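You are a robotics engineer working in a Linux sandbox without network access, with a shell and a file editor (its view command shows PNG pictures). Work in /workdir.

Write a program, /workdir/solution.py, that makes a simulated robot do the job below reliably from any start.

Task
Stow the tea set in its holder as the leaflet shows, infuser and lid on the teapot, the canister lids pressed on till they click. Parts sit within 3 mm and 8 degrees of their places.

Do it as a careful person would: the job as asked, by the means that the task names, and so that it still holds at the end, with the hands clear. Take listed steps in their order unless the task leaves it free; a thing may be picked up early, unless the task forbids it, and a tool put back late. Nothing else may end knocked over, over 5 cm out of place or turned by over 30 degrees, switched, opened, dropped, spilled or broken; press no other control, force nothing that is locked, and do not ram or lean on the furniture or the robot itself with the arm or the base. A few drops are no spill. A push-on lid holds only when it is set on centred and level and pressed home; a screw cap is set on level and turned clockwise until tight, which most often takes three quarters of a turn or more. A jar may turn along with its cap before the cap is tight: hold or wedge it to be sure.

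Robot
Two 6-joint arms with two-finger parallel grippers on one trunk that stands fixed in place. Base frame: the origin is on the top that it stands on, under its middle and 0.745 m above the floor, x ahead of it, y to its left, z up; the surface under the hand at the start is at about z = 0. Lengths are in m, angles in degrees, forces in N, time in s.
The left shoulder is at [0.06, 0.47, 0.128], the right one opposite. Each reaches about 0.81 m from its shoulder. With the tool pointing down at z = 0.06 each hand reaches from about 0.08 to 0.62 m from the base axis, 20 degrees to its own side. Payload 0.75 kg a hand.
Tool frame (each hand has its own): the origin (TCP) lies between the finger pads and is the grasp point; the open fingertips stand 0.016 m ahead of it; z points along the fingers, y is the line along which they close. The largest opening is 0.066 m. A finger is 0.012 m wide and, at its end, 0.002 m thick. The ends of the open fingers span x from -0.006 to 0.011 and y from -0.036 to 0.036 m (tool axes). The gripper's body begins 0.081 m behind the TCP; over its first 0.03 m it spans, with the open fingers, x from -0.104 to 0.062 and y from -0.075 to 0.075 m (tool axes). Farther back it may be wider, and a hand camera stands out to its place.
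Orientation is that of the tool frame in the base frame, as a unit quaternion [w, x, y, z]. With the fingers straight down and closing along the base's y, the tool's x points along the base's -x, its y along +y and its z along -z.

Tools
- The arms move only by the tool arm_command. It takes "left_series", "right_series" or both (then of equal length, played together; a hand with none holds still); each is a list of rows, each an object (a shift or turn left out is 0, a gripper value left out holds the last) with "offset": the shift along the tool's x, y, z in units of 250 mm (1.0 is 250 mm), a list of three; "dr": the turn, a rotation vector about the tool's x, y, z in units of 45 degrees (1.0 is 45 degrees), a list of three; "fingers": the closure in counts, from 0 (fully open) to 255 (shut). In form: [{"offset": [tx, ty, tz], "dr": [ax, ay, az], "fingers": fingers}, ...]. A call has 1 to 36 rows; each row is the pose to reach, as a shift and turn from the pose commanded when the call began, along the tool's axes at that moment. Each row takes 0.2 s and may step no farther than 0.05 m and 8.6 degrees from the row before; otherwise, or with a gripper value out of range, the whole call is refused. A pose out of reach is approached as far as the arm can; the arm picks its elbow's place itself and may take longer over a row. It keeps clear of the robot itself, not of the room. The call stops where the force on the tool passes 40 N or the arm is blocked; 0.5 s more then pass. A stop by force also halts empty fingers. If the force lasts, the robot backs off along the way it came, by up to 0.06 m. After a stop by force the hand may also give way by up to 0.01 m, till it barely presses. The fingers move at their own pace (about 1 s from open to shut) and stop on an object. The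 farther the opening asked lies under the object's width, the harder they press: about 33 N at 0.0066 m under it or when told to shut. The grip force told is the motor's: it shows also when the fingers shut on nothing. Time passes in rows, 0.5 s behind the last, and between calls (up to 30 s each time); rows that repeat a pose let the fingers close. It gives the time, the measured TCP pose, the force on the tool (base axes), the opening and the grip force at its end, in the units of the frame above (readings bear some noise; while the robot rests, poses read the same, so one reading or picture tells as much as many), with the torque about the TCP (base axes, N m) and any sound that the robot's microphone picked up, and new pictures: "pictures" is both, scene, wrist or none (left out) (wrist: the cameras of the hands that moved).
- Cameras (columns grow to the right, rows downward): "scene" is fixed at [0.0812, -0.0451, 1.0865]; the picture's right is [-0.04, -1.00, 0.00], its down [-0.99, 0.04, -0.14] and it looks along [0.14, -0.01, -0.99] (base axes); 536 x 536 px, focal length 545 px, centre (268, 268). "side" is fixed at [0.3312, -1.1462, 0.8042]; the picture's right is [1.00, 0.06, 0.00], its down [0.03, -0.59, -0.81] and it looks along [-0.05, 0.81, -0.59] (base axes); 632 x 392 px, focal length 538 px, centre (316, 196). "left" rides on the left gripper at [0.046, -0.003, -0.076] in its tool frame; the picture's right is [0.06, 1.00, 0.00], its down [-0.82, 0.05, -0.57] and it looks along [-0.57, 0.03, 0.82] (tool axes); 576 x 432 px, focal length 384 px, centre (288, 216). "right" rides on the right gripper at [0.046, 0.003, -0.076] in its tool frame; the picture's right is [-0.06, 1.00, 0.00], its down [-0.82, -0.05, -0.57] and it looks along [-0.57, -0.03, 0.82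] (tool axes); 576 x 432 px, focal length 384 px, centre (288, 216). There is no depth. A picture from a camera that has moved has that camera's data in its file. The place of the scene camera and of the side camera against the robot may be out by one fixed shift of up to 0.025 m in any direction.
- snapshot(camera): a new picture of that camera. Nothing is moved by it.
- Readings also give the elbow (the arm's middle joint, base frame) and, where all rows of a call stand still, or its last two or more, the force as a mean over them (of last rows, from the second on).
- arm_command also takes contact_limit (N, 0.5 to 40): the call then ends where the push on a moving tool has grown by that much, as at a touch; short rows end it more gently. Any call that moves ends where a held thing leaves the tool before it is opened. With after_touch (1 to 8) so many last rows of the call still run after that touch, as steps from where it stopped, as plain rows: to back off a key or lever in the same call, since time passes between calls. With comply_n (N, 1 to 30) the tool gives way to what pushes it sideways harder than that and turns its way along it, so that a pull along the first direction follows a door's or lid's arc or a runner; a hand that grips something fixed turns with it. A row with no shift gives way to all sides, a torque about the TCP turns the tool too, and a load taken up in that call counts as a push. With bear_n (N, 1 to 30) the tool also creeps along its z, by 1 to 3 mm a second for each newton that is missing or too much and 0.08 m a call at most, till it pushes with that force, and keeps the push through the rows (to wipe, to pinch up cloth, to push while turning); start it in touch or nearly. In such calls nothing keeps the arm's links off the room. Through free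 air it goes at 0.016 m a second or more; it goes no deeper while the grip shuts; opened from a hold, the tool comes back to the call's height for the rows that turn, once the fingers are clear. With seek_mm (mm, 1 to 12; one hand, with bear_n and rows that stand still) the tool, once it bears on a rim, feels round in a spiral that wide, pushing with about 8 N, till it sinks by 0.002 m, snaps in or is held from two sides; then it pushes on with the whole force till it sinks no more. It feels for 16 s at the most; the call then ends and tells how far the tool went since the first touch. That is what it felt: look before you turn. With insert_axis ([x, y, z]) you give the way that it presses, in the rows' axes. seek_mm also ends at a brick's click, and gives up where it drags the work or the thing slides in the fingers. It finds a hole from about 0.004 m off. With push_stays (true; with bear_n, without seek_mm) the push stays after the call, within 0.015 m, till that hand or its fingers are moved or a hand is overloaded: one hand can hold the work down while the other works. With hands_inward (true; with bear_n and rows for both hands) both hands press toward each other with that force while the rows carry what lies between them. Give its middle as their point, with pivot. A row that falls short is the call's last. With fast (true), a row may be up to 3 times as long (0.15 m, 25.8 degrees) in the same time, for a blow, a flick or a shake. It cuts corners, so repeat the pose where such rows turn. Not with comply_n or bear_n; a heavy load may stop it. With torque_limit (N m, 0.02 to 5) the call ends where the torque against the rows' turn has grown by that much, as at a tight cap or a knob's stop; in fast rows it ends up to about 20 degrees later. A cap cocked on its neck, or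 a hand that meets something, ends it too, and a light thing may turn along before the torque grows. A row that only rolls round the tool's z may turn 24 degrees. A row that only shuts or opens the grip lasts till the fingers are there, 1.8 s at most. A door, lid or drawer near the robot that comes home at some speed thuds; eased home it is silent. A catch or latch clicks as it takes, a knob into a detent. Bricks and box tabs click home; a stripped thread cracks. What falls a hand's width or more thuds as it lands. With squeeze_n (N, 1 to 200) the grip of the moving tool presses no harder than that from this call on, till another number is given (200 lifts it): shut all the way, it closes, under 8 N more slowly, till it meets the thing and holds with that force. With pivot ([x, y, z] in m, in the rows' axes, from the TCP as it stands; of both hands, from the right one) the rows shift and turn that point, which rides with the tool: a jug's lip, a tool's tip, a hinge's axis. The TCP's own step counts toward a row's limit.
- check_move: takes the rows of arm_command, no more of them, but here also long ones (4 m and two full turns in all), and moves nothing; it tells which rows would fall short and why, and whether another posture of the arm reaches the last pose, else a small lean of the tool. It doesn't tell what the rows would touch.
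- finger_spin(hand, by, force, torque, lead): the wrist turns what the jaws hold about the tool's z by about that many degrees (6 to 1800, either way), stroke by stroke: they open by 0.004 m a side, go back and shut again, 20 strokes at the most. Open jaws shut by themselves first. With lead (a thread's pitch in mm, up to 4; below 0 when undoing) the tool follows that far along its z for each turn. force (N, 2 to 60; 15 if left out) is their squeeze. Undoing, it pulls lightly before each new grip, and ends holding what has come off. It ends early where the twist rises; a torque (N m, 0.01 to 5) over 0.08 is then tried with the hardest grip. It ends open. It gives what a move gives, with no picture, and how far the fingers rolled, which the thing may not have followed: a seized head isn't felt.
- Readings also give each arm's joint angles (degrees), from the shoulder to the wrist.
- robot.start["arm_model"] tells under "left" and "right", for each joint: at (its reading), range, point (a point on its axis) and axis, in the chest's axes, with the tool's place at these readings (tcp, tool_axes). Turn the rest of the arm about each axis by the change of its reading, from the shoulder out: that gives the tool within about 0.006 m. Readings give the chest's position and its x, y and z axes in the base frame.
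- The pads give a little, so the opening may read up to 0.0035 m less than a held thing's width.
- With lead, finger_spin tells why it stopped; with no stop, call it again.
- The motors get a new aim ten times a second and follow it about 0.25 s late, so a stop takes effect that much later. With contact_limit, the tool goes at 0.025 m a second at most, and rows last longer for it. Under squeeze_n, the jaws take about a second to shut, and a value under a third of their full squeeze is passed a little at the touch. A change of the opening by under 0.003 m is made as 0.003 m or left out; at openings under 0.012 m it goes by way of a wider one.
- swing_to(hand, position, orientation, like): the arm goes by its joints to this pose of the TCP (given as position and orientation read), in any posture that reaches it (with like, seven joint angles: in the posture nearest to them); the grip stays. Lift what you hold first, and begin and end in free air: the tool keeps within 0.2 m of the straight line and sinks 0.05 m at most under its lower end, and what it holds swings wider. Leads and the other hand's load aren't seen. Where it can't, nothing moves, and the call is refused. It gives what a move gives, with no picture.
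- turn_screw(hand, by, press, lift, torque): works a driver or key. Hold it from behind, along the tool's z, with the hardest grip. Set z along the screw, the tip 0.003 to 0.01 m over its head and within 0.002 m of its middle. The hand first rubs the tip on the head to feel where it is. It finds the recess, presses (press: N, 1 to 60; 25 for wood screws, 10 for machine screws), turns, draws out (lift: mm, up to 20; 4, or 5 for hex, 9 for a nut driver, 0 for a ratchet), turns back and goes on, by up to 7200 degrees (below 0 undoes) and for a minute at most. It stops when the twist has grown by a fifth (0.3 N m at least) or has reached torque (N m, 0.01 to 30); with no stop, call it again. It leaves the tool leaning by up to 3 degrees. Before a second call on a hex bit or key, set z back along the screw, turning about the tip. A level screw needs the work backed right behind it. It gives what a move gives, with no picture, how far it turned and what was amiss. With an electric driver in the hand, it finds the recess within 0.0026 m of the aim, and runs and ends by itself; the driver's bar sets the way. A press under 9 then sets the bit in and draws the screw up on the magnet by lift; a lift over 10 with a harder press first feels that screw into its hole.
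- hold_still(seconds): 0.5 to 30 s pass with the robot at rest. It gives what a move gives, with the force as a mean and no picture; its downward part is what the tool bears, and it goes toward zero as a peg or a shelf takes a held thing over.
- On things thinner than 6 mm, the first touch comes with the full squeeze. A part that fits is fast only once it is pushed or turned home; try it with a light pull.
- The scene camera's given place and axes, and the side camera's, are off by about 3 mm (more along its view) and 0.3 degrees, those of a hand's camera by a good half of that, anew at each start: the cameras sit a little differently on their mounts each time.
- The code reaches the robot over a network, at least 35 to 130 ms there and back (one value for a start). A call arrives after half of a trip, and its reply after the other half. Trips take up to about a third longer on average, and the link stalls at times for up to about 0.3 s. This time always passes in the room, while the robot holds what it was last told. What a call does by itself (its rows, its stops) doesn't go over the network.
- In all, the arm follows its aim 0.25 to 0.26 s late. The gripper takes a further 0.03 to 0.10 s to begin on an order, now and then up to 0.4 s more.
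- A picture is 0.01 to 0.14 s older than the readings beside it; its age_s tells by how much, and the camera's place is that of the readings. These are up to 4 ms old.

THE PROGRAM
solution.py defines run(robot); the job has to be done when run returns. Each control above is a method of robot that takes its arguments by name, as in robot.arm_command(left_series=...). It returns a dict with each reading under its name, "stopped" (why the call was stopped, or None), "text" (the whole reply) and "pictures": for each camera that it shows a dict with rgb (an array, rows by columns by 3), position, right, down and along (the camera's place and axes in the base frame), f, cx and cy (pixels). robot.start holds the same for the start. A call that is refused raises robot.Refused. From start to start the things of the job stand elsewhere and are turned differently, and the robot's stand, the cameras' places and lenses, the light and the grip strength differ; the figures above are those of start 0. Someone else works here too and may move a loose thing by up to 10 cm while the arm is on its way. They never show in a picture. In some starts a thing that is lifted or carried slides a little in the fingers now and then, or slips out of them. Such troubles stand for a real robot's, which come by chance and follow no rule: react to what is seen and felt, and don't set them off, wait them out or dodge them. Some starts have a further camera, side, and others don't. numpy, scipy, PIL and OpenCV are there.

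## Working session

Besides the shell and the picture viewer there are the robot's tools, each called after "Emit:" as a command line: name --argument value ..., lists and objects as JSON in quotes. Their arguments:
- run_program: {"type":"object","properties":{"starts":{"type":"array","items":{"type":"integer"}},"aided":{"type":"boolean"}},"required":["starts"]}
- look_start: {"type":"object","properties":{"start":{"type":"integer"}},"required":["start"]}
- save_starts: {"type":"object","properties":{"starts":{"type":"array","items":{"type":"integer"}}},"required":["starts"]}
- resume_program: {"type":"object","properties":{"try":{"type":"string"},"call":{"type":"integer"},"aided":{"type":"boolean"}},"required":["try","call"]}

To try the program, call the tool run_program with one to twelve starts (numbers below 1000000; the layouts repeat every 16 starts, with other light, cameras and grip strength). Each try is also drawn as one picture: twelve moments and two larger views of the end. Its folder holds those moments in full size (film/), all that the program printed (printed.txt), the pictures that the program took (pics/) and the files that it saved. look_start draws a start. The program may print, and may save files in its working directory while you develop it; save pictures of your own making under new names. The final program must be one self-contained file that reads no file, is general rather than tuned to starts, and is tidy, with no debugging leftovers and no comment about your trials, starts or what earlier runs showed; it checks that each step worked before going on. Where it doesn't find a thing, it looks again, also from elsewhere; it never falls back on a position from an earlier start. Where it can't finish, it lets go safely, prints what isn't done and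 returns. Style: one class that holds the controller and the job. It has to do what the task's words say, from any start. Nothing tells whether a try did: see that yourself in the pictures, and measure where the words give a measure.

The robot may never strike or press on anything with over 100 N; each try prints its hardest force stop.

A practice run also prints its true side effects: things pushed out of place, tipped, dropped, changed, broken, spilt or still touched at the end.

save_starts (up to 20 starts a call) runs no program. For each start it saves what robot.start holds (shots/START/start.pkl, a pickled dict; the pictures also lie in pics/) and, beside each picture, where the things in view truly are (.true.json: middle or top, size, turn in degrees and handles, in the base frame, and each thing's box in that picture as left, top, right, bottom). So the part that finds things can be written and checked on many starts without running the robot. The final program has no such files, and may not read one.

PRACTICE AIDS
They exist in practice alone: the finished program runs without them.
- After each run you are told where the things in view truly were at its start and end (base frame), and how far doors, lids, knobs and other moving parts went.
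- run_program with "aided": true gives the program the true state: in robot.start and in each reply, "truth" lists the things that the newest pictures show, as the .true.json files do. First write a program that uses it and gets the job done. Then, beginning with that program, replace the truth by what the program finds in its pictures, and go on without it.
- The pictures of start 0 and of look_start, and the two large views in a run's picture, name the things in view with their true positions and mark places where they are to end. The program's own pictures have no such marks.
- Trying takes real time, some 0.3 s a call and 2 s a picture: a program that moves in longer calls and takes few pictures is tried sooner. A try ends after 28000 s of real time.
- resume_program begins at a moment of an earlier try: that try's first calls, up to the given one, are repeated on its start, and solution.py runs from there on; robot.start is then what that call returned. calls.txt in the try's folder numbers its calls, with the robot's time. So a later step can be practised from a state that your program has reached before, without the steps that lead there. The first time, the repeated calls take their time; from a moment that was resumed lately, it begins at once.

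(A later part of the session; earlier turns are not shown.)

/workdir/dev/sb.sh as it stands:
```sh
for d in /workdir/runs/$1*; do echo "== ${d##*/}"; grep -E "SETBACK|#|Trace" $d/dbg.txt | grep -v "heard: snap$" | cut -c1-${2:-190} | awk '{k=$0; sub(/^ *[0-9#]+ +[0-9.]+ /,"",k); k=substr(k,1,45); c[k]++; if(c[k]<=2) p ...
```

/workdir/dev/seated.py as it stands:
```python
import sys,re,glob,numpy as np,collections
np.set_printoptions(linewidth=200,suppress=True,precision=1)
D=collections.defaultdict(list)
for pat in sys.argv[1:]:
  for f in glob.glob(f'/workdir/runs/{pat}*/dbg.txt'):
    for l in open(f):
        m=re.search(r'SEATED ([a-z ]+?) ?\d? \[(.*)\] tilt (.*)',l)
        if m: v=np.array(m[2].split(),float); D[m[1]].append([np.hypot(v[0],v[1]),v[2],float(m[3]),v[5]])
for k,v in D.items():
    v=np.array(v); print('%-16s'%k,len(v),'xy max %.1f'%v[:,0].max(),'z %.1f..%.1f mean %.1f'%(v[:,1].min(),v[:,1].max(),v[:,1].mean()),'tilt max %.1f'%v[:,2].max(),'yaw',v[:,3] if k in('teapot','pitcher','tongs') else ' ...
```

Emit:
run_program --starts '[40,53,42,43,44,45,46,47]' --aided true

```text
start 40: the program ran to its end; ended at 827 s after 549 calls; force stops 0; side effects: none; picture: runs/030_start40/film.png
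truly, at the start (base frame, m): tea set holder middle [0.35, -0.046, 0.015], turned -88.0 degrees; tasting cup middle [0.402, 0.321, 0.018], turned 15.0 degrees; aroma cup middle [0.301, 0.3, 0.025], turned 8.0 degrees; tasting cup middle [0.136, 0.072, 0.018], turned 115.0 degrees; aroma cup middle [0.059, 0.148, 0.025], turned 29.0 degrees; tasting cup middle [0.198, -0.565, 0.018], turned -176.0 degrees; aroma cup middle [0.192, -0.453, 0.025], turned 110.0 degrees; tasting cup middle [0.207, -0.388, 0.018], turned -99.0 degrees; aroma cup middle [0.458, -0.468, 0.025], turned -88.0 degrees; clay teapot middle [0.216, 0.203, 0.023], turned -72.0 degrees; tea infuser middle [0.115, 0.248, 0.019], turned -163.0 degrees; teapot lid middle [0.473, 0.226, 0.013], turned 139.0 degrees; tea pitcher middle [0.395, -0.324, 0.03], turned -103.0 degrees; black tea canister middle [0.125, -0.209, 0.03], turned -173.0 degrees; gold tea canister middle [0.492, -0.404, 0.03], turned 178.0 degrees; pair of tea tongs middle [0.129, -0.063, 0.008], turned -165.0 degrees
truly, at the end (base frame, m): tea set holder middle [0.35, -0.046, 0.015], turned -88.0 degrees; tasting cup middle [0.297, 0.062, 0.034], turned 17.0 degrees; aroma cup middle [0.356, 0.065, 0.037], turned 25.0 degrees; tasting cup middle [0.299, -0.011, 0.034], turned 162.0 degrees; aroma cup middle [0.359, -0.009, 0.037], turned 107.0 degrees; tasting cup middle [0.306, -0.159, 0.034], turned -113.0 degrees; aroma cup middle [0.363, -0.082, 0.037], turned 98.0 degrees; tasting cup middle [0.302, -0.085, 0.034], turned -82.0 degrees; aroma cup middle [0.364, -0.157, 0.037], turned -71.0 degrees; clay teapot middle [0.424, 0.002, 0.035], turned -88.0 degrees; tea infuser middle [0.425, 0.004, 0.048], turned 123.0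 degrees; teapot lid middle [0.424, 0.005, 0.073], turned 96.0 degrees; tea pitcher middle [0.429, -0.095, 0.042], turned -86.0 degrees; black tea canister middle [0.421, 0.086, 0.042], turned -155.0 degrees; gold tea canister middle [0.431, -0.173, 0.042], turned -151.0 degrees; pair of tea tongs middle [0.255, -0.05, 0.032], turned -88.0 degrees
The tea set is stowed.

start 53: the program ran to its end; ended at 1019 s after 629 calls; force stops 0; side effects: none; picture: runs/030_start53/film.png
truly, at the start (base frame, m): tea set holder middle [0.377, -0.088, 0.015], turned -91.0 degrees; tasting cup middle [0.11, 0.193, 0.018], turned 13.0 degrees; aroma cup middle [0.2, -0.024, 0.025], turned -59.0 degrees; tasting cup middle [0.292, 0.153, 0.018], turned 30.0 degrees; aroma cup middle [0.421, 0.148, 0.025], turned -130.0 degrees; tasting cup middle [0.376, -0.592, 0.018], turned -136.0 degrees; aroma cup middle [0.336, -0.352, 0.025], turned -115.0 degrees; tasting cup middle [0.029, -0.279, 0.018], turned 88.0 degrees; aroma cup middle [0.272, -0.316, 0.025], turned 94.0 degrees; clay teapot middle [0.209, 0.432, 0.023], turned 44.0 degrees; tea infuser middle [0.251, 0.256, 0.019], turned 175.0 degrees; teapot lid middle [0.453, 0.26, 0.013], turned -166.0 degrees; tea pitcher middle [0.201, -0.184, 0.03], turned 82.0 degrees; black tea canister middle [0.183, -0.258, 0.03], turned 124.0 degrees; gold tea canister middle [0.536, -0.396, 0.03], turned -88.0 degrees; pair of tea tongs middle [0.143, 0.077, 0.008], turned 161.0 degrees
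truly, at the end (base frame, m): tea set holder middle [0.377, -0.088, 0.015], turned -91.0 degrees; tasting cup middle [0.329, 0.023, 0.034], turned 73.0 degrees; aroma cup middle [0.388, -0.05, 0.037], turned -105.0 degrees; tasting cup middle [0.329, -0.051, 0.034], turned 43.0 degrees; aroma cup middle [0.388, 0.022, 0.037], turned -100.0 degrees; tasting cup middle [0.328, -0.199, 0.034], turned -92.0 degrees; aroma cup middle [0.386, -0.199, 0.037], turned -121.0 degrees; tasting cup middle [0.328, -0.124, 0.034], turned 26.0 degrees; aroma cup middle [0.388, -0.126, 0.037], turned 88.0 degrees; clay teapot middle [0.453, -0.043, 0.035], turned -91.0 degrees; tea infuser middle [0.452, -0.041, 0.048], turned -141.0 degrees; teapot lid middle [0.451, -0.04, 0.073], turned -152.0 degrees; tea pitcher middle [0.453, -0.141, 0.042], turned -90.0 degrees; black tea canister middle [0.455, 0.041, 0.042], turned -40.0 degrees; gold tea canister middle [0.451, -0.219, 0.042], turned -59.0 degrees; pair of tea tongs middle [0.281, -0.086, 0.032], turned -91.0 degrees
The tea set is stowed.

start 42: the program ran to its end; ended at 983 s after 601 calls; force stops 0; side effects: none; picture: runs/030_start42/film.png
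truly, at the start (base frame, m): tea set holder middle [0.347, 0.02, 0.015], turned -90.0 degrees; tasting cup middle [0.28, 0.399, 0.018], turned -83.0 degrees; aroma cup middle [0.121, 0.208, 0.025], turned -97.0 degrees; tasting cup middle [0.166, 0.047, 0.018], turned -129.0 degrees; aroma cup middle [0.322, 0.337, 0.025], turned 95.0 degrees; tasting cup middle [0.288, -0.504, 0.018], turned -135.0 degrees; aroma cup middle [0.393, -0.266, 0.025], turned 60.0 degrees; tasting cup middle [0.299, -0.273, 0.018], turned 99.0 degrees; aroma cup middle [0.19, -0.408, 0.025], turned -54.0 degrees; clay teapot middle [0.488, 0.371, 0.023], turned -47.0 degrees; tea infuser middle [0.215, 0.488, 0.019], turned 134.0 degrees; teapot lid middle [0.404, 0.259, 0.013], turned 46.0 degrees; tea pitcher middle [0.078, -0.335, 0.03], turned 45.0 degrees; black tea canister middle [0.096, -0.125, 0.03], turned 91.0 degrees; gold tea canister middle [0.556, -0.292, 0.03], turned 145.0 degrees; pair of tea tongs middle [0.026, 0.211, 0.008], turned 65.0 degrees
truly, at the end (base frame, m): tea set holder middle [0.347, 0.02, 0.015], turned -90.0 degrees; tasting cup middle [0.298, 0.13, 0.034], turned -98.0 degrees; aroma cup middle [0.357, 0.056, 0.037], turned -36.0 degrees; tasting cup middle [0.298, 0.056, 0.034], turned -83.0 degrees; aroma cup middle [0.358, 0.131, 0.037], turned 109.0 degrees; tasting cup middle [0.299, -0.092, 0.034], turned -74.0 degrees; aroma cup middle [0.359, -0.017, 0.037], turned 60.0 degrees; tasting cup middle [0.298, -0.018, 0.034], turned 114.0 degrees; aroma cup middle [0.358, -0.091, 0.037], turned -80.0 degrees; clay teapot middle [0.423, 0.064, 0.035], turned -90.0 degrees; tea infuser middle [0.424, 0.068, 0.048], turned 142.0 degrees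; teapot lid middle [0.424, 0.068, 0.073], turned -78.0 degrees; tea pitcher middle [0.424, -0.031, 0.042], turned -91.0 degrees; black tea canister middle [0.424, 0.15, 0.042], turned 121.0 degrees; gold tea canister middle [0.423, -0.109, 0.042], turned 159.0 degrees; pair of tea tongs middle [0.251, 0.021, 0.032], turned -90.0 degrees
The tea set is stowed.

start 43: the program ran to its end; ended at 916 s after 583 calls; force stops 0; side effects: none; picture: runs/030_start43/film.png
truly, at the start (base frame, m): tea set holder middle [0.376, 0.125, 0.015], turned -91.0 degrees; tasting cup middle [0.213, 0.57, 0.018], turned -158.0 degrees; aroma cup middle [0.33, 0.414, 0.025], turned -30.0 degrees; tasting cup middle [0.105, 0.293, 0.018], turned -144.0 degrees; aroma cup middle [0.203, 0.373, 0.025], turned 134.0 degrees; tasting cup middle [0.413, -0.374, 0.018], turned -121.0 degrees; aroma cup middle [0.259, -0.28, 0.025], turned -99.0 degrees; tasting cup middle [0.376, -0.159, 0.018], turned 160.0 degrees; aroma cup middle [0.48, -0.188, 0.025], turned 150.0 degrees; clay teapot middle [0.481, 0.372, 0.023], turned 76.0 degrees; tea infuser middle [0.205, 0.472, 0.019], turned -35.0 degrees; teapot lid middle [0.317, 0.583, 0.013], turned -53.0 degrees; tea pitcher middle [0.108, -0.142, 0.03], turned 63.0 degrees; black tea canister middle [0.193, -0.06, 0.03], turned 24.0 degrees; gold tea canister middle [0.182, 0.112, 0.03], turned -1.0 degrees; pair of tea tongs middle [0.07, 0.151, 0.008], turned 68.0 degrees
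truly, at the end (base frame, m): tea set holder middle [0.376, 0.125, 0.015], turned -91.0 degrees; tasting cup middle [0.329, 0.237, 0.034], turned 142.0 degrees; aroma cup middle [0.39, 0.236, 0.037], turned -30.0 degrees; tasting cup middle [0.328, 0.164, 0.034], turned -115.0 degrees; aroma cup middle [0.388, 0.161, 0.037], turned 149.0 degrees; tasting cup middle [0.326, 0.016, 0.034], turned -91.0 degrees; aroma cup middle [0.385, 0.015, 0.037], turned -115.0 degrees; tasting cup middle [0.327, 0.089, 0.034], turned 160.0 degrees; aroma cup middle [0.388, 0.089, 0.037], turned 149.0 degrees; clay teapot middle [0.454, 0.168, 0.035], turned -91.0 degrees; tea infuser middle [0.454, 0.173, 0.048], turned -112.0 degrees; teapot lid middle [0.454, 0.173, 0.073], turned -114.0 degrees; tea pitcher middle [0.452, 0.073, 0.042], turned -91.0 degrees; black tea canister middle [0.454, 0.254, 0.042], turned 39.0 degrees; gold tea canister middle [0.45, -0.006, 0.042], turned -17.0 degrees; pair of tea tongs middle [0.28, 0.128, 0.032], turned -91.0 degrees
The tea set is stowed.

start 44: the program ran to its end; ended at 846 s after 552 calls; force stops 0; side effects: none; picture: runs/030_start44/film.png
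truly, at the start (base frame, m): tea set holder middle [0.348, 0.113, 0.015], turned -89.0 degrees; tasting cup middle [0.134, 0.582, 0.018], turned 14.0 degrees; aroma cup middle [0.228, 0.373, 0.025], turned -137.0 degrees; tasting cup middle [0.21, 0.529, 0.018], turned -179.0 degrees; aroma cup middle [0.09, 0.147, 0.025], turned -72.0 degrees; tasting cup middle [0.444, -0.144, 0.018], turned 0.0 degrees; aroma cup middle [0.189, -0.047, 0.025], turned 24.0 degrees; tasting cup middle [0.226, -0.122, 0.018], turned 120.0 degrees; aroma cup middle [0.101, -0.018, 0.025], turned 164.0 degrees; clay teapot middle [0.48, 0.522, 0.023], turned 45.0 degrees; tea infuser middle [0.412, 0.381, 0.019], turned 110.0 degrees; teapot lid middle [0.107, 0.229, 0.013], turned 7.0 degrees; tea pitcher middle [0.067, -0.122, 0.03], turned -163.0 degrees; black tea canister middle [0.103, -0.21, 0.03], turned -144.0 degrees; gold tea canister middle [0.254, -0.238, 0.03], turned -168.0 degrees; pair of tea tongs middle [0.186, 0.141, 0.008], turned -84.0 degrees
truly, at the end (base frame, m): tea set holder middle [0.348, 0.113, 0.015], turned -89.0 degrees; tasting cup middle [0.297, 0.222, 0.034], turned -44.0 degrees; aroma cup middle [0.357, 0.223, 0.037], turned -120.0 degrees; tasting cup middle [0.3, 0.148, 0.034], turned 137.0 degrees; aroma cup middle [0.359, 0.149, 0.037], turned 2.0 degrees; tasting cup middle [0.303, 0.0, 0.034], turned -15.0 degrees; aroma cup middle [0.362, 0.002, 0.037], turned 57.0 degrees; tasting cup middle [0.301, 0.075, 0.034], turned 107.0 degrees; aroma cup middle [0.36, 0.075, 0.037], turned 180.0 degrees; clay teapot middle [0.424, 0.159, 0.035], turned -89.0 degrees; tea infuser middle [0.423, 0.162, 0.048], turned 60.0 degrees; teapot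 lid middle [0.423, 0.162, 0.073], turned 52.0 degrees; tea pitcher middle [0.426, 0.063, 0.042], turned -90.0 degrees; black tea canister middle [0.422, 0.244, 0.042], turned -127.0 degrees; gold tea canister middle [0.428, -0.015, 0.042], turned -166.0 degrees; pair of tea tongs middle [0.253, 0.11, 0.032], turned -89.0 degrees
The tea set is stowed.

start 45: the program ran to its end; ended at 972 s after 620 calls; force stops 0; side effects: none; picture: runs/030_start45/film.png
truly, at the start (base frame, m): tea set holder middle [0.357, 0.013, 0.015], turned -95.0 degrees; tasting cup middle [0.324, 0.378, 0.018], turned 160.0 degrees; aroma cup middle [0.084, 0.083, 0.025], turned 45.0 degrees; tasting cup middle [0.063, 0.306, 0.018], turned -174.0 degrees; aroma cup middle [0.099, -0.154, 0.025], turned -17.0 degrees; tasting cup middle [0.332, -0.229, 0.018], turned -71.0 degrees; aroma cup middle [0.469, -0.211, 0.025], turned -177.0 degrees; tasting cup middle [0.161, -0.071, 0.018], turned 16.0 degrees; aroma cup middle [0.186, -0.362, 0.025], turned 108.0 degrees; clay teapot middle [0.433, 0.27, 0.023], turned -108.0 degrees; tea infuser middle [0.339, 0.287, 0.019], turned -93.0 degrees; teapot lid middle [0.223, 0.394, 0.013], turned 24.0 degrees; tea pitcher middle [0.162, 0.032, 0.03], turned -163.0 degrees; black tea canister middle [0.128, -0.275, 0.03], turned -103.0 degrees; gold tea canister middle [0.532, -0.272, 0.03], turned 169.0 degrees; pair of tea tongs middle [0.154, 0.202, 0.008], turned 113.0 degrees
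truly, at the end (base frame, m): tea set holder middle [0.357, 0.013, 0.015], turned -95.0 degrees; tasting cup middle [0.316, 0.127, 0.034], turned 140.0 degrees; aroma cup middle [0.377, 0.122, 0.037], turned 100.0 degrees; tasting cup middle [0.311, 0.055, 0.034], turned -119.0 degrees; aroma cup middle [0.371, 0.049, 0.037], turned -65.0 degrees; tasting cup middle [0.299, -0.094, 0.034], turned -75.0 degrees; aroma cup middle [0.364, -0.027, 0.037], turned 133.0 degrees; tasting cup middle [0.305, -0.023, 0.034], turned 56.0 degrees; aroma cup middle [0.359, -0.099, 0.037], turned 73.0 degrees; clay teapot middle [0.436, 0.051, 0.035], turned -94.0 degrees; tea infuser middle [0.437, 0.053, 0.048], turned -122.0 degrees; teapot lid middle [0.438, 0.053, 0.073], turned 4.0 degrees; tea pitcher middle [0.429, -0.045, 0.042], turned -94.0 degrees; black tea canister middle [0.443, 0.135, 0.042], turned -92.0 degrees; gold tea canister middle [0.422, -0.123, 0.042], turned -167.0 degrees; pair of tea tongs middle [0.261, 0.022, 0.032], turned -95.0 degrees
The tea set is stowed.

start 46: the program ran to its end; ended at 992 s after 600 calls; force stops 0; side effects: none; picture: runs/030_start46/film.png
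truly, at the start (base frame, m): tea set holder middle [0.357, 0.108, 0.015], turned -99.0 degrees; tasting cup middle [0.243, 0.495, 0.018], turned -119.0 degrees; aroma cup middle [0.157, 0.308, 0.025], turned -152.0 degrees; tasting cup middle [0.474, 0.509, 0.018], turned -30.0 degrees; aroma cup middle [0.106, 0.206, 0.025], turned -32.0 degrees; tasting cup middle [0.343, -0.353, 0.018], turned -37.0 degrees; aroma cup middle [0.107, -0.111, 0.025], turned -170.0 degrees; tasting cup middle [0.551, -0.168, 0.018], turned -127.0 degrees; aroma cup middle [0.169, -0.331, 0.025], turned 145.0 degrees; clay teapot middle [0.414, 0.394, 0.023], turned 41.0 degrees; tea infuser middle [0.233, 0.349, 0.019], turned -98.0 degrees; teapot lid middle [0.266, 0.419, 0.013], turned -156.0 degrees; tea pitcher middle [0.354, -0.139, 0.03], turned 86.0 degrees; black tea canister middle [0.203, -0.14, 0.03], turned -149.0 degrees; gold tea canister middle [0.436, -0.163, 0.03], turned 175.0 degrees; pair of tea tongs middle [0.138, 0.015, 0.008], turned 64.0 degrees
truly, at the end (base frame, m): tea set holder middle [0.357, 0.108, 0.015], turned -99.0 degrees; tasting cup middle [0.315, 0.152, 0.034], turned -159.0 degrees; aroma cup middle [0.385, 0.216, 0.037], turned -116.0 degrees; tasting cup middle [0.327, 0.225, 0.034], turned -70.0 degrees; aroma cup middle [0.373, 0.142, 0.037], turned 19.0 degrees; tasting cup middle [0.29, 0.007, 0.034], turned 59.0 degrees; aroma cup middle [0.362, 0.068, 0.037], turned -133.0 degrees; tasting cup middle [0.303, 0.08, 0.034], turned -104.0 degrees; aroma cup middle [0.35, -0.004, 0.037], turned -164.0 degrees; clay teapot middle [0.439, 0.139, 0.035], turned -100.0 degrees; tea infuser middle [0.44, 0.142, 0.048], turned -110.0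 degrees; teapot lid middle [0.44, 0.142, 0.073], turned 178.0 degrees; tea pitcher middle [0.423, 0.046, 0.042], turned -99.0 degrees; black tea canister middle [0.454, 0.224, 0.042], turned -133.0 degrees; gold tea canister middle [0.411, -0.032, 0.042], turned -179.0 degrees; pair of tea tongs middle [0.262, 0.125, 0.032], turned -100.0 degrees
The tea set is stowed.

start 47: the program ran to its end; ended at 847 s after 559 calls; force stops 0; side effects: none; picture: runs/030_start47/film.png
truly, at the start (base frame, m): tea set holder middle [0.366, 0.124, 0.015], turned -91.0 degrees; tasting cup middle [0.313, 0.402, 0.018], turned 77.0 degrees; aroma cup middle [0.202, 0.565, 0.025], turned 90.0 degrees; tasting cup middle [0.078, 0.305, 0.018], turned 37.0 degrees; aroma cup middle [0.153, 0.312, 0.025], turned 56.0 degrees; tasting cup middle [0.287, -0.142, 0.018], turned 170.0 degrees; aroma cup middle [0.474, -0.19, 0.025], turned 133.0 degrees; tasting cup middle [0.072, 0.127, 0.018], turned -55.0 degrees; aroma cup middle [0.184, -0.092, 0.025], turned 114.0 degrees; clay teapot middle [0.341, 0.559, 0.023], turned -63.0 degrees; tea infuser middle [0.433, 0.335, 0.019], turned 152.0 degrees; teapot lid middle [0.46, 0.458, 0.013], turned -86.0 degrees; tea pitcher middle [0.286, -0.345, 0.03], turned -158.0 degrees; black tea canister middle [0.139, -0.284, 0.03], turned 28.0 degrees; gold tea canister middle [0.458, -0.311, 0.03], turned -3.0 degrees; pair of tea tongs middle [0.158, 0.149, 0.008], turned 76.0 degrees
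truly, at the end (base frame, m): tea set holder middle [0.366, 0.124, 0.015], turned -91.0 degrees; tasting cup middle [0.319, 0.235, 0.034], turned 61.0 degrees; aroma cup middle [0.379, 0.235, 0.037], turned 44.0 degrees; tasting cup middle [0.318, 0.161, 0.034], turned 77.0 degrees; aroma cup middle [0.376, 0.16, 0.037], turned 100.0 degrees; tasting cup middle [0.315, 0.014, 0.034], turned 139.0 degrees; aroma cup middle [0.375, 0.013, 0.037], turned 132.0 degrees; tasting cup middle [0.316, 0.089, 0.034], turned -29.0 degrees; aroma cup middle [0.376, 0.087, 0.037], turned 144.0 degrees; clay teapot middle [0.443, 0.169, 0.035], turned -91.0 degrees; tea infuser middle [0.441, 0.172, 0.048], turned 134.0 degrees; teapot lid middle [0.442, 0.172, 0.073], turned -118.0 degrees; tea pitcher middle [0.44, 0.073, 0.042], turned -90.0 degrees; black tea canister middle [0.445, 0.252, 0.042], turned 58.0 degrees; gold tea canister middle [0.44, -0.007, 0.042], turned 31.0 degrees; pair of tea tongs middle [0.271, 0.127, 0.032], turned -91.0 degrees
The tea set is stowed.
```

```bash
cd /workdir; bash dev/sb.sh 030; for d in runs/030*; do echo $d $(grep -c "heard: snap" $d/dbg.txt) $(grep -c ASIDE $d/dbg.txt) $(grep WALL $d/dbg.txt); done; python dev/seated.py 030
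```

```text
== 030_start40
 136  225.8 SETBACK the teapot lid does not sit right
== 030_start42
  59  117.4 SETBACK the teapot is not where it was
   # 75 arm_command stopped in row 17 (left hand): the held thing left the tool; the commanded pose is now the measured one
  75  146.9 SETBACK the left arm was stopped: stopped in row 17 (left hand): the held thing left the tool; the commanded pose is now the measured one
 159  298.6 SETBACK the teapot lid does not sit right
   # 530 arm_command stopped in row 9 (left hand): the held thing left the tool; the commanded pose is now the measured one
 530  851.1 SETBACK the left arm was stopped: stopped in row 9 (left hand): the held thing left the tool; the commanded pose is now the measured one
== 030_start43
 136  233.7 SETBACK the teapot lid does not sit right
 264  434.1 SETBACK the black lid is not where it was
== 030_start44
  89  166.8 SETBACK the infuser is not where it was
== 030_start45
== 030_start46
   # 154 arm_command stopped in row 6 (right hand): the held thing left the tool; the commanded pose is now the measured one
 154  258.8 SETBACK the right arm was stopped: stopped in row 6 (right hand): the held thing left the tool; the commanded pose is now the measured one
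 186  344.8 SETBACK the pitcher is turned otherwise than it seemed
== 030_start47
== 030_start53
 264  462.2 SETBACK the black lid is not where it was
runs/030_start40 2 0 38 71.2 WALL 0.5820000000000001
runs/030_start42 2 0 38 73.9 WALL 0.676
runs/030_start43 2 1 34 61.8 WALL 0.778
runs/030_start44 2 1 38 71.3 WALL 0.78
runs/030_start45 2 2 38 72.0 WALL 0.674
runs/030_start46 2 2 38 71.0 WALL 0.78
runs/030_start47 2 1 38 65.5 WALL 0.776
runs/030_start53 2 2 38 75.6 WALL 0.5740000000000001Traceback (most recent call last):
  File "/workdir/dev/seated.py", line 8, in <module>
    if m: v=np.array(m[2].split(),float); D[m[1]].append([np.hypot(v[0],v[1]),v[2],float(m[3]),v[5]])
                                                                                   ~~~~~^^^^^^
ValueError: could not convert string to float: '0.8 TRUE [-0.42  0.6   0.  ] yaw 0 tilt 0'
```

```bash
cd /workdir; ls; wc -l src/*.py; cat dev/build.py; cat src/a_geometry.py src/b_shapes.py
```

```text
dev
mont.py
pics
runs
shots
solution.py
src
src_021
src_022
src_025
src_027
start0
tt.py
v
   231 src/a_geometry.py
   126 src/b_shapes.py
   149 src/c_edges.py
   113 src/d_kinds.py
   142 src/e_room.py
   231 src/f_finding.py
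   455 src/g_class.py
   374 src/h_handling.py
   140 src/i_job.py
     4 src/z_run.py
  1965 total
import sys,glob
parts=[open(f).read() for f in sorted(glob.glob('/workdir/src/[a-y]_*.py'))]
extra=[open(f'/workdir/dev/{n}.py').read() for n in sys.argv[1:]]
open('/workdir/solution.py','w').write(''.join(parts)+('\n'.join(extra) if extra else open('/workdir/src/z_run.py').read()))
"""Stows a tea set in its holder with two soft arms, guided by the hand cameras.

The scene camera finds the things. The holder's pockets then serve as a calibration target that
tells where each hand truly is. Every thing is located again from close by before it is gripped,
measured in the hand, and lined up over its place before it is lowered.
Lengths are in metres; angles are in radians unless a name or a comment says degrees.
"""
import itertools
from collections import Counter
from contextlib import suppress
from types import SimpleNamespace

import cv2
import numpy as np
from numpy.linalg import inv, norm
from scipy.optimize import least_squares
from scipy.spatial.transform import Rotation

MM = 0.001
DEG = np.pi / 180
HANDS = ("left", "right")
UP = np.array([0.0, 0.0, 1.0])


class Record(SimpleNamespace):
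    """Named values; a record equals only itself."""
    __eq__, __ne__, __hash__ = object.__eq__, object.__ne__, object.__hash__


# ------------------------------------------------------------------------------------ geometry

def frame(position=(0, 0, 0), rotation=np.eye(3)):
    pose = np.eye(4)
    pose[:3, :3], pose[:3, 3] = rotation, position
    return pose


def about_y(angle):
    c, s = np.cos(angle), np.sin(angle)
    return np.array([[c, 0, s], [0, 1, 0], [-s, 0, c]])


def about_z(angle):
    c, s = np.cos(angle), np.sin(angle)
    return np.array([[c, -s, 0], [s, c, 0], [0, 0, 1]])


def standing(x, y, z=0.0, yaw=0.0):
    return frame((x, y, z), about_z(yaw))


def raised(pose, height):
    return frame(height * UP) @ pose


def carried(pose, points):
    return np.asarray(points) @ pose[:3, :3].T + pose[:3, 3]


def rotation_of(vector):
    return cv2.Rodrigues(np.asarray(vector, float))[0]


def vector_of(rotation):
    return Rotation.from_matrix(rotation).as_rotvec()


def twisted(pose, twist, pivot):
    """The pose shifted by twist[:3] and turned by twist[3:] about the pivot."""
    rotation = rotation_of(twist[3:])
    return frame(pivot + twist[:3] - rotation @ pivot, rotation) @ pose


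def between(start, end, share):
    turn = rotation_of(share * vector_of(start[:3, :3].T @ end[:3, :3]))
    return frame(start[:3, 3] + share * (end[:3, 3] - start[:3, 3]), start[:3, :3] @ turn)


def yaw_of(pose):
    return np.arctan2(pose[1, 0] - pose[0, 1], pose[0, 0] + pose[1, 1])


def laid_flat(pose, height=0.0):
    return standing(*pose[:2, 3], height, yaw_of(pose))


def tilt_of(pose):
    return np.arccos(np.clip(pose[2, 2], -1, 1))


def apart(a, b):
    """Level distance between two poses."""
    return norm(a[:2, 3] - b[:2, 3])


def unlike(a, b, shift=0.03, turn=20 * DEG):
    """How far two poses differ, in units of so much shift and turn."""
    return np.hypot(norm(a[:3, 3] - b[:3, 3]) / shift, norm(vector_of(a[:3, :3].T @ b[:3, :3])) / turn)


def wrapped(angle):
    return (angle + np.pi) % (2 * np.pi) - np.pi


def unit(vectors):
    return vectors / np.maximum(norm(vectors, axis=-1, keepdims=True), 1e-12)


def heading_of(tool):
    return np.arctan2(-tool[0, 1], tool[1, 1])


def pointing_down(heading, lean=0.0):
    """Tool axes with the camera looking along `heading` and the fingers leaning that way."""
    return about_z(heading) @ about_y(np.pi - lean)


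# ---------------------------------------------------------------------------------- kinematics

UPPER_ARM, FOREARM, HAND_LENGTH = np.hypot(0.3, 0.06), 0.3, 0.1997
ELBOW_BEND = np.arctan2(0.06, 0.3)
SHOULDER = {"left": np.array([0.06, 0.47, 0.128]), "right": np.array([0.06, -0.47, 0.128])}
# Plans keep to the easy range of the joints; the moves that carry them out may use the full range.
EASY_RANGE = DEG * np.array([[-130, 130], [-98, 66], [28, 172], [-100, 100], [12, 121], [-168, 168]])
FULL_RANGE = DEG * np.array([[-140, 140], [-101, 69], [15, 176], [-110, 110], [8, 125], [-174, 174]])


def forward(hand, joints):
    """Tool pose for the joints: waist, shoulder, elbow, forearm roll, wrist pitch, wrist roll."""
    waist = about_z(joints[0])
    forearm = waist @ about_y(joints[1] + joints[2])
    tool = forearm @ about_z(joints[3]) @ about_y(joints[4]) @ about_z(joints[5])
    elbow = SHOULDER[hand] + UPPER_ARM * waist @ about_y(joints[1] + ELBOW_BEND)[:, 2]
    return frame(elbow + FOREARM * forearm[:, 2] + HAND_LENGTH * tool[:, 2], tool)


def inverse(hand, pose):
    """Joints for a tool pose, elbow up; a pose beyond reach gives the stretched arm."""
    wrist = pose[:3, 3] - HAND_LENGTH * pose[:3, 2] - SHOULDER[hand]
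    cosine = (wrist @ wrist - UPPER_ARM ** 2 - FOREARM ** 2) / (2 * UPPER_ARM * FOREARM)
    bend = np.arccos(np.clip(cosine, -1, 1))
    waist = np.arctan2(wrist[1], wrist[0])
    upper = (np.arctan2(np.hypot(wrist[0], wrist[1]), wrist[2])
             - np.arctan2(FOREARM * np.sin(bend), UPPER_ARM + FOREARM * np.cos(bend)))
    rest = (about_z(waist) @ about_y(upper + bend)).T @ pose[:3, :3]
    return np.array([waist, upper - ELBOW_BEND, bend + ELBOW_BEND, np.arctan2(rest[1, 2], rest[0, 2]),
                     np.arccos(np.clip(rest[2, 2], -1, 1)), np.arctan2(rest[2, 1], -rest[2, 0])])


def in_range(joints, limits=EASY_RANGE):
    return bool(np.all(joints > limits[:, 0]) and np.all(joints < limits[:, 1]))


def sag(hand, joints):
    """How far gravity pulls each joint beyond its aim."""
    upper, fore = np.sin(joints[1] + ELBOW_BEND), np.sin(joints[1] + joints[2])
    outward = forward(hand, joints)[:3, 2] @ about_z(joints[0])[:, 0]
    return DEG * np.array([0, 0.7 * upper + 0.75 * fore, 0.55 * fore, 0, 0.8 * outward, 0])


FRICTION = DEG * np.array([0.25, 0.65, 0.55, 0.28, 0.15, 0.45])
# For each joint: how briskly its aim crosses the friction when it turns back, and how much of its last miss is made up.
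BRISKNESS, TRUST = np.array([1.2, 20, 20, 1.2, 20, 1.2]), np.array([1, 0.5, 0.5, 1, 0.5, 1])
# How far into its friction the aim of a resting joint may lie; beyond that, the heavy ones creep.
SLACK = np.array([1, 0.3, 0.3, 1, 1, 1])
# An arm's error: six joint offsets, six joint gains, the shift and turn of its base, the turn of its camera.
ERROR_SPREAD = np.r_[DEG * np.array([1.5, 1.5, 1.5, 4, 3, 3]), [0.7 * DEG] * 6, 0.015, 0.015, 0.005,
                     DEG * np.array([0.7, 0.7, 0.7]), [0.25 * DEG] * 3]


def true_tool(hand, joints, error):
    joints = joints + error[:6] + error[6:12] * np.sin(joints - [0, 0, 1.5, 0, 1.5, 0])
    return twisted(forward(hand, joints), error[12:18], SHOULDER[hand])


def true_joints(hand, pose, error, rounds=2):
    """The joint readings at which the tool truly has this pose."""
    base = twisted(np.eye(4), error[12:18], SHOULDER[hand])
    wanted = joints = inverse(hand, inv(base) @ pose)
    for _ in range(rounds):
        joints = wanted - error[:6] - error[6:12] * np.sin(joints - [0, 0, 1.5, 0, 1.5, 0])
    return joints


def lifted(arm, pose, height):
    """The pose raised, and drawn toward the shoulder where the arm would have to stretch too far."""
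    pose, inward = raised(pose, height), unit((SHOULDER[arm.hand] - pose[:3, 3]) * (1, 1, 0))
    for _ in range(25 if height > 0 else 0):
        if true_joints(arm.hand, pose, arm.error)[2] > EASY_RANGE[2, 0]:
            break
        pose = frame(0.004 * inward) @ pose
    return pose


def eased(way, start, end, stride):
    """Poses along way(0..1) that start and end softly and lie no farther apart than the stride."""
    probes = [start] + [way(share) for share in (0.25, 0.5, 0.75)] + [end]
    length = sum(max(norm(b[:3, 3] - a[:3, 3]) / stride, norm(vector_of(a[:3, :3].T @ b[:3, :3])) / (7 * DEG))
                 for a, b in zip(probes, probes[1:]))
    count = int(np.ceil(length)) + (3 if length > 1 else 1)
    speeds = np.minimum(np.minimum(np.arange(count) + 1, count - np.arange(count)), 3)
    return [way(share) for share in np.cumsum(speeds) / speeds.sum()]


def straight(start, end, stride=0.03):
    return eased(lambda share: between(start, end, share), start, end, stride)


def swing(hand, start, end, pull):
    """A way round the shoulder, drawn in by `pull` at its middle; the wrist keeps within its turn."""
    def polar(pose):
        x, y, z = pose[:3, 3] - SHOULDER[hand]
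        bearing, heading = np.arctan2(y, x), heading_of(pose)
        return np.array([np.hypot(x, y), bearing, z, wrapped(heading - bearing)]), frame(
            rotation=about_z(-heading) @ pose[:3, :3])

    (first, first_lean), (last, last_lean) = polar(start), polar(end)

    def way(share):
        radius, bearing, z, turn = first + share * (last - first)
        radius -= pull * np.sin(np.pi * share)
        return frame(SHOULDER[hand] + (radius * np.cos(bearing), radius * np.sin(bearing), z),
                     about_z(bearing + turn)) @ between(first_lean, last_lean, share)

    return eased(way, start, end, 0.035)


def by_joints(hand, start, end):
    """A way on which all joints turn evenly."""
    first, last = inverse(hand, start), inverse(hand, end)
    return eased(lambda share: forward(hand, first + share * (last - first)), start, end, 0.035)

# -------------------------------------------------------------------------------------- shapes
# An outline is a pair of arrays, edge points and their tangents, for a given place of the eye.

def ring_edges(radius, height, count, centre=(0, 0)):
    angles = (np.arange(count) + 0.5) * 2 * np.pi / count
    c, s = np.cos(angles), np.sin(angles)
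    return np.c_[centre[0] + radius * c, centre[1] + radius * s, np.full(count, height)], np.c_[-s, c, 0 * c]


def line_edges(corners, spacing):
    """Points along a polyline, clear of its corners."""
    points, tangents = [], []
    for start, end in zip(corners, corners[1:]):
        count = max(1, round(norm(end - start) / spacing))
        points.append(start + np.outer((np.arange(count) + 0.5) / count, end - start))
        tangents.append(np.tile(unit(end - start), (count, 1)))
    return np.vstack(points), np.vstack(tangents)


def joined(outlines):
    return np.vstack([points for points, _ in outlines]), np.vstack([tangents for _, tangents in outlines])


def turned_shape(profile, rings, tubes=(), lip=None, hollow=(0, 0)):
    """A body of revolution from its outer profile and the rings that always show, as (radius, height) in mm.

    The clearest ring comes first. Tubes (handle, spout) are rows of x, z and radius. A lip moves that
    ring outward: at so many degrees from x, by so many mm. The underside may be hollow: so wide and so high.
    """
    def ring(radius, height):
        return ring_edges(radius, height, round(radius / MM * 2.2))

    profile, creases = MM * np.array(profile, float), [ring(*row) for row in MM * np.array(rings, float)]
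    wall, way = line_edges(np.c_[profile, 0 * profile[:, 0]], 3 * MM)
    slopes = unit(np.diff(np.vstack([(0, 0), profile]), axis=0))
    bends = [(ring(*corner), below, above) for corner, below, above in zip(profile, slopes, slopes[1:])
             if below[0] * above[1] - below[1] * above[0] > 0.01 and corner[1] not in MM * np.array(rings)[:, 1]]
    if lip:
        half = np.r_[0:30:1.5, 30:181:6]
        angles = np.r_[-half[:0:-1], half]
        corners = [about_z(angle * DEG) @ (rings[0][0] + np.interp(abs(angle), *lip), 0, rings[0][1]) for angle in angles]
        creases[0] = line_edges(MM * np.array(corners), 3 * MM)
    axes = [line_edges(MM * np.insert(np.array(tube, float), 1, 0, 1), 3 * MM) for tube in tubes]

    def outline(eye):
        pieces = list(creases)
        for (points, tangents), *sides in bends:
            out = np.c_[unit(points[:, :2]), 0 * points[:, 2]]
            below, above = (((eye - points) * (out * slope[1] - UP * slope[0])).sum(1) > 0 for slope in sides)
            pieces.append((points[below != above], tangents[below != above]))
        cosine = (wall[:, 0] - (wall[:, 1] - eye[2]) * way[:, 0] / np.maximum(way[:, 1], 1e-6)) / np.hypot(*eye[:2])
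        grazed = (abs(cosine) < 0.98) & (np.arange(len(wall)) % (1 + int(2 * abs(unit(eye)[2]) ** 4)) == 0)
        for side in (1, -1):
            angles = np.arctan2(eye[1], eye[0]) + side * np.arccos(cosine[grazed])
            out = np.c_[np.cos(angles), np.sin(angles), 0 * angles]
            points = out * wall[grazed, :1] + UP * wall[grazed, 1:2]
            pieces.append((points, np.cross(unit(eye - points), out * way[grazed, 1:2] - UP * way[grazed, :1])))
            for middle, along in axes:
                flank = unit(np.cross(along[:, :3], eye - middle[:, :3]))
                pieces.append((middle[:, :3] + side * middle[:, 3:] * flank, unit(along[:, :3])))
        points, tangents = joined(pieces)
        ray = points[:, None] + unit(eye - points)[:, None] * MM * np.array([1.5, 3, 5, 8, 12, 17, 23, 30, 40])[:, None]
        solid = np.interp(ray[..., 2], profile[:, 1], profile[:, 0], left=0, right=0) - 0.2 * MM
        radii = np.hypot(ray[..., 0], ray[..., 1])
        shown = ~np.any((radii < solid) & ((radii > hollow[0] * MM) | (ray[..., 2] > hollow[1] * MM)), 1)
        shown[:sum(len(points) for points, _ in creases)] |= bool(lip) and eye[2] > profile[-1, 1]
        return points[shown], tangents[shown]

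    body = np.vstack([ring_edges(radius, height, 16)[0] for radius, height in profile])
    return Record(outline=outline, rising=False, body=body, hull=np.vstack([body] + [middle[:, :3] for middle, _ in axes]),
                  radius=profile[:, 0].max(), height=profile[-1, 1], ring=MM * np.array(rings[0]))


HOLDER_TOP = 0.030
HOLDER_HALF = np.array([0.118, 0.165])
HOLDER_CORNERS = np.array([(x, y, z) for x in np.linspace(-0.118, 0.118, 9) for y in np.linspace(-0.165, 0.165, 9)
                           for z in (0, HOLDER_TOP)])
ROW_Y = (0.111, 0.037, -0.037, -0.111)
POCKETS = {"black canister": (0.076, 0.130, 0.02177), "teapot": (0.076, 0.048, 0.0314),
           "pitcher": (0.076, -0.051, 0.02527), "gold canister": (0.076, -0.130, 0.02177),
           **{f"aroma cup {n}": (0.011, y, 0.01633) for n, y in enumerate(ROW_Y)},
           **{f"tasting cup {n}": (-0.049, y, 0.02396) for n, y in enumerate(ROW_Y)}}


def holder_shape(filled=()):
    """The edges of the holder's top, without the filled pockets; the wood lies to their right."""
    def cut(*corners, spacing=3.5 * MM):
        return line_edges(np.array([(x * MM, y * MM, HOLDER_TOP) for x, y in corners]), spacing)

    pieces = [ring_edges(radius, HOLDER_TOP, round(radius / MM * 1.8), (x, y))
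              for name, (x, y, radius) in POCKETS.items() if name != "teapot" and name not in filled]
    if "teapot" not in filled:
        corners = [(76 + 31.4 * np.cos(a), 48 + 31.4 * np.sin(a)) for a in DEG * np.arange(-60, 241, 30)]
        pieces += [cut(*corners), cut((71.4, 16), (71.4, -7.6), (80.6, -7.6), (80.6, 16))]
    if "tongs" not in filled:
        pieces.append(cut((-91.2, 71.25), (-100.8, 71.25), (-107.8, -71.25), (-84.2, -71.25), (-91.2, 71.25)))
    sides = (((118, 148), (118, -148)), ((101, -165), (-101, -165)), ((-118, -148), (-118, 148)), ((-101, 165), (101, 165)))
    edges = joined(pieces + [cut(*side, spacing=6 * MM) for side in sides])
    return Record(outline=lambda eye: edges, rising=True)


def flat_shape(*polylines, spacing, rising):
    edges = joined([line_edges(MM * np.array(corners, float), MM * spacing) for corners in polylines])
    return Record(outline=lambda eye: edges, rising=rising)


def on_fingers(points, opening):
    """Points of a finger (mm; y counts outward from its pad) on both fingers, in tool axes."""
    points = MM * np.array(points, float) + (0, opening / 2, 0)
    return points, points * (1, -1, 1)


def fingers_shape(opening):
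    edges = joined([line_edges(side, 2 * MM) for corners in (
        [(8.3, 0.1, 16), (-1.6, 0.1, 16), (-20, 5.2, -35)], [(8.3, 4.2, 14), (12.2, 12.1, -5)])
        for side in on_fingers(corners, opening)])
    return Record(outline=lambda eye: edges, rising=False)


FINGER_BLADE = [(8.3, 0, 16), (-1.6, 0, 16), (8, 3.4, 16), (-20, 5.2, -35), (19.5, 27, -41), (16, 6, -41), (-20, 27, -35)]
FINGER_BASE = [(x, y, z) for x, z in ((21, -40), (26, -46), (28, -60), (-20, -40)) for y in (7, 70)]
LEAFLET_HALF, LEAFLET_LENGTH, LEAFLET_LEAN = 0.21, 0.31, 27.5 * DEG
LEAFLET_CORNERS = np.array([(up * np.sin(LEAFLET_LEAN), side * LEAFLET_HALF, up * np.cos(LEAFLET_LEAN))
                            for up, side in ((0, 1), (LEAFLET_LENGTH, 1), (LEAFLET_LENGTH, -1), (0, -1))])
```

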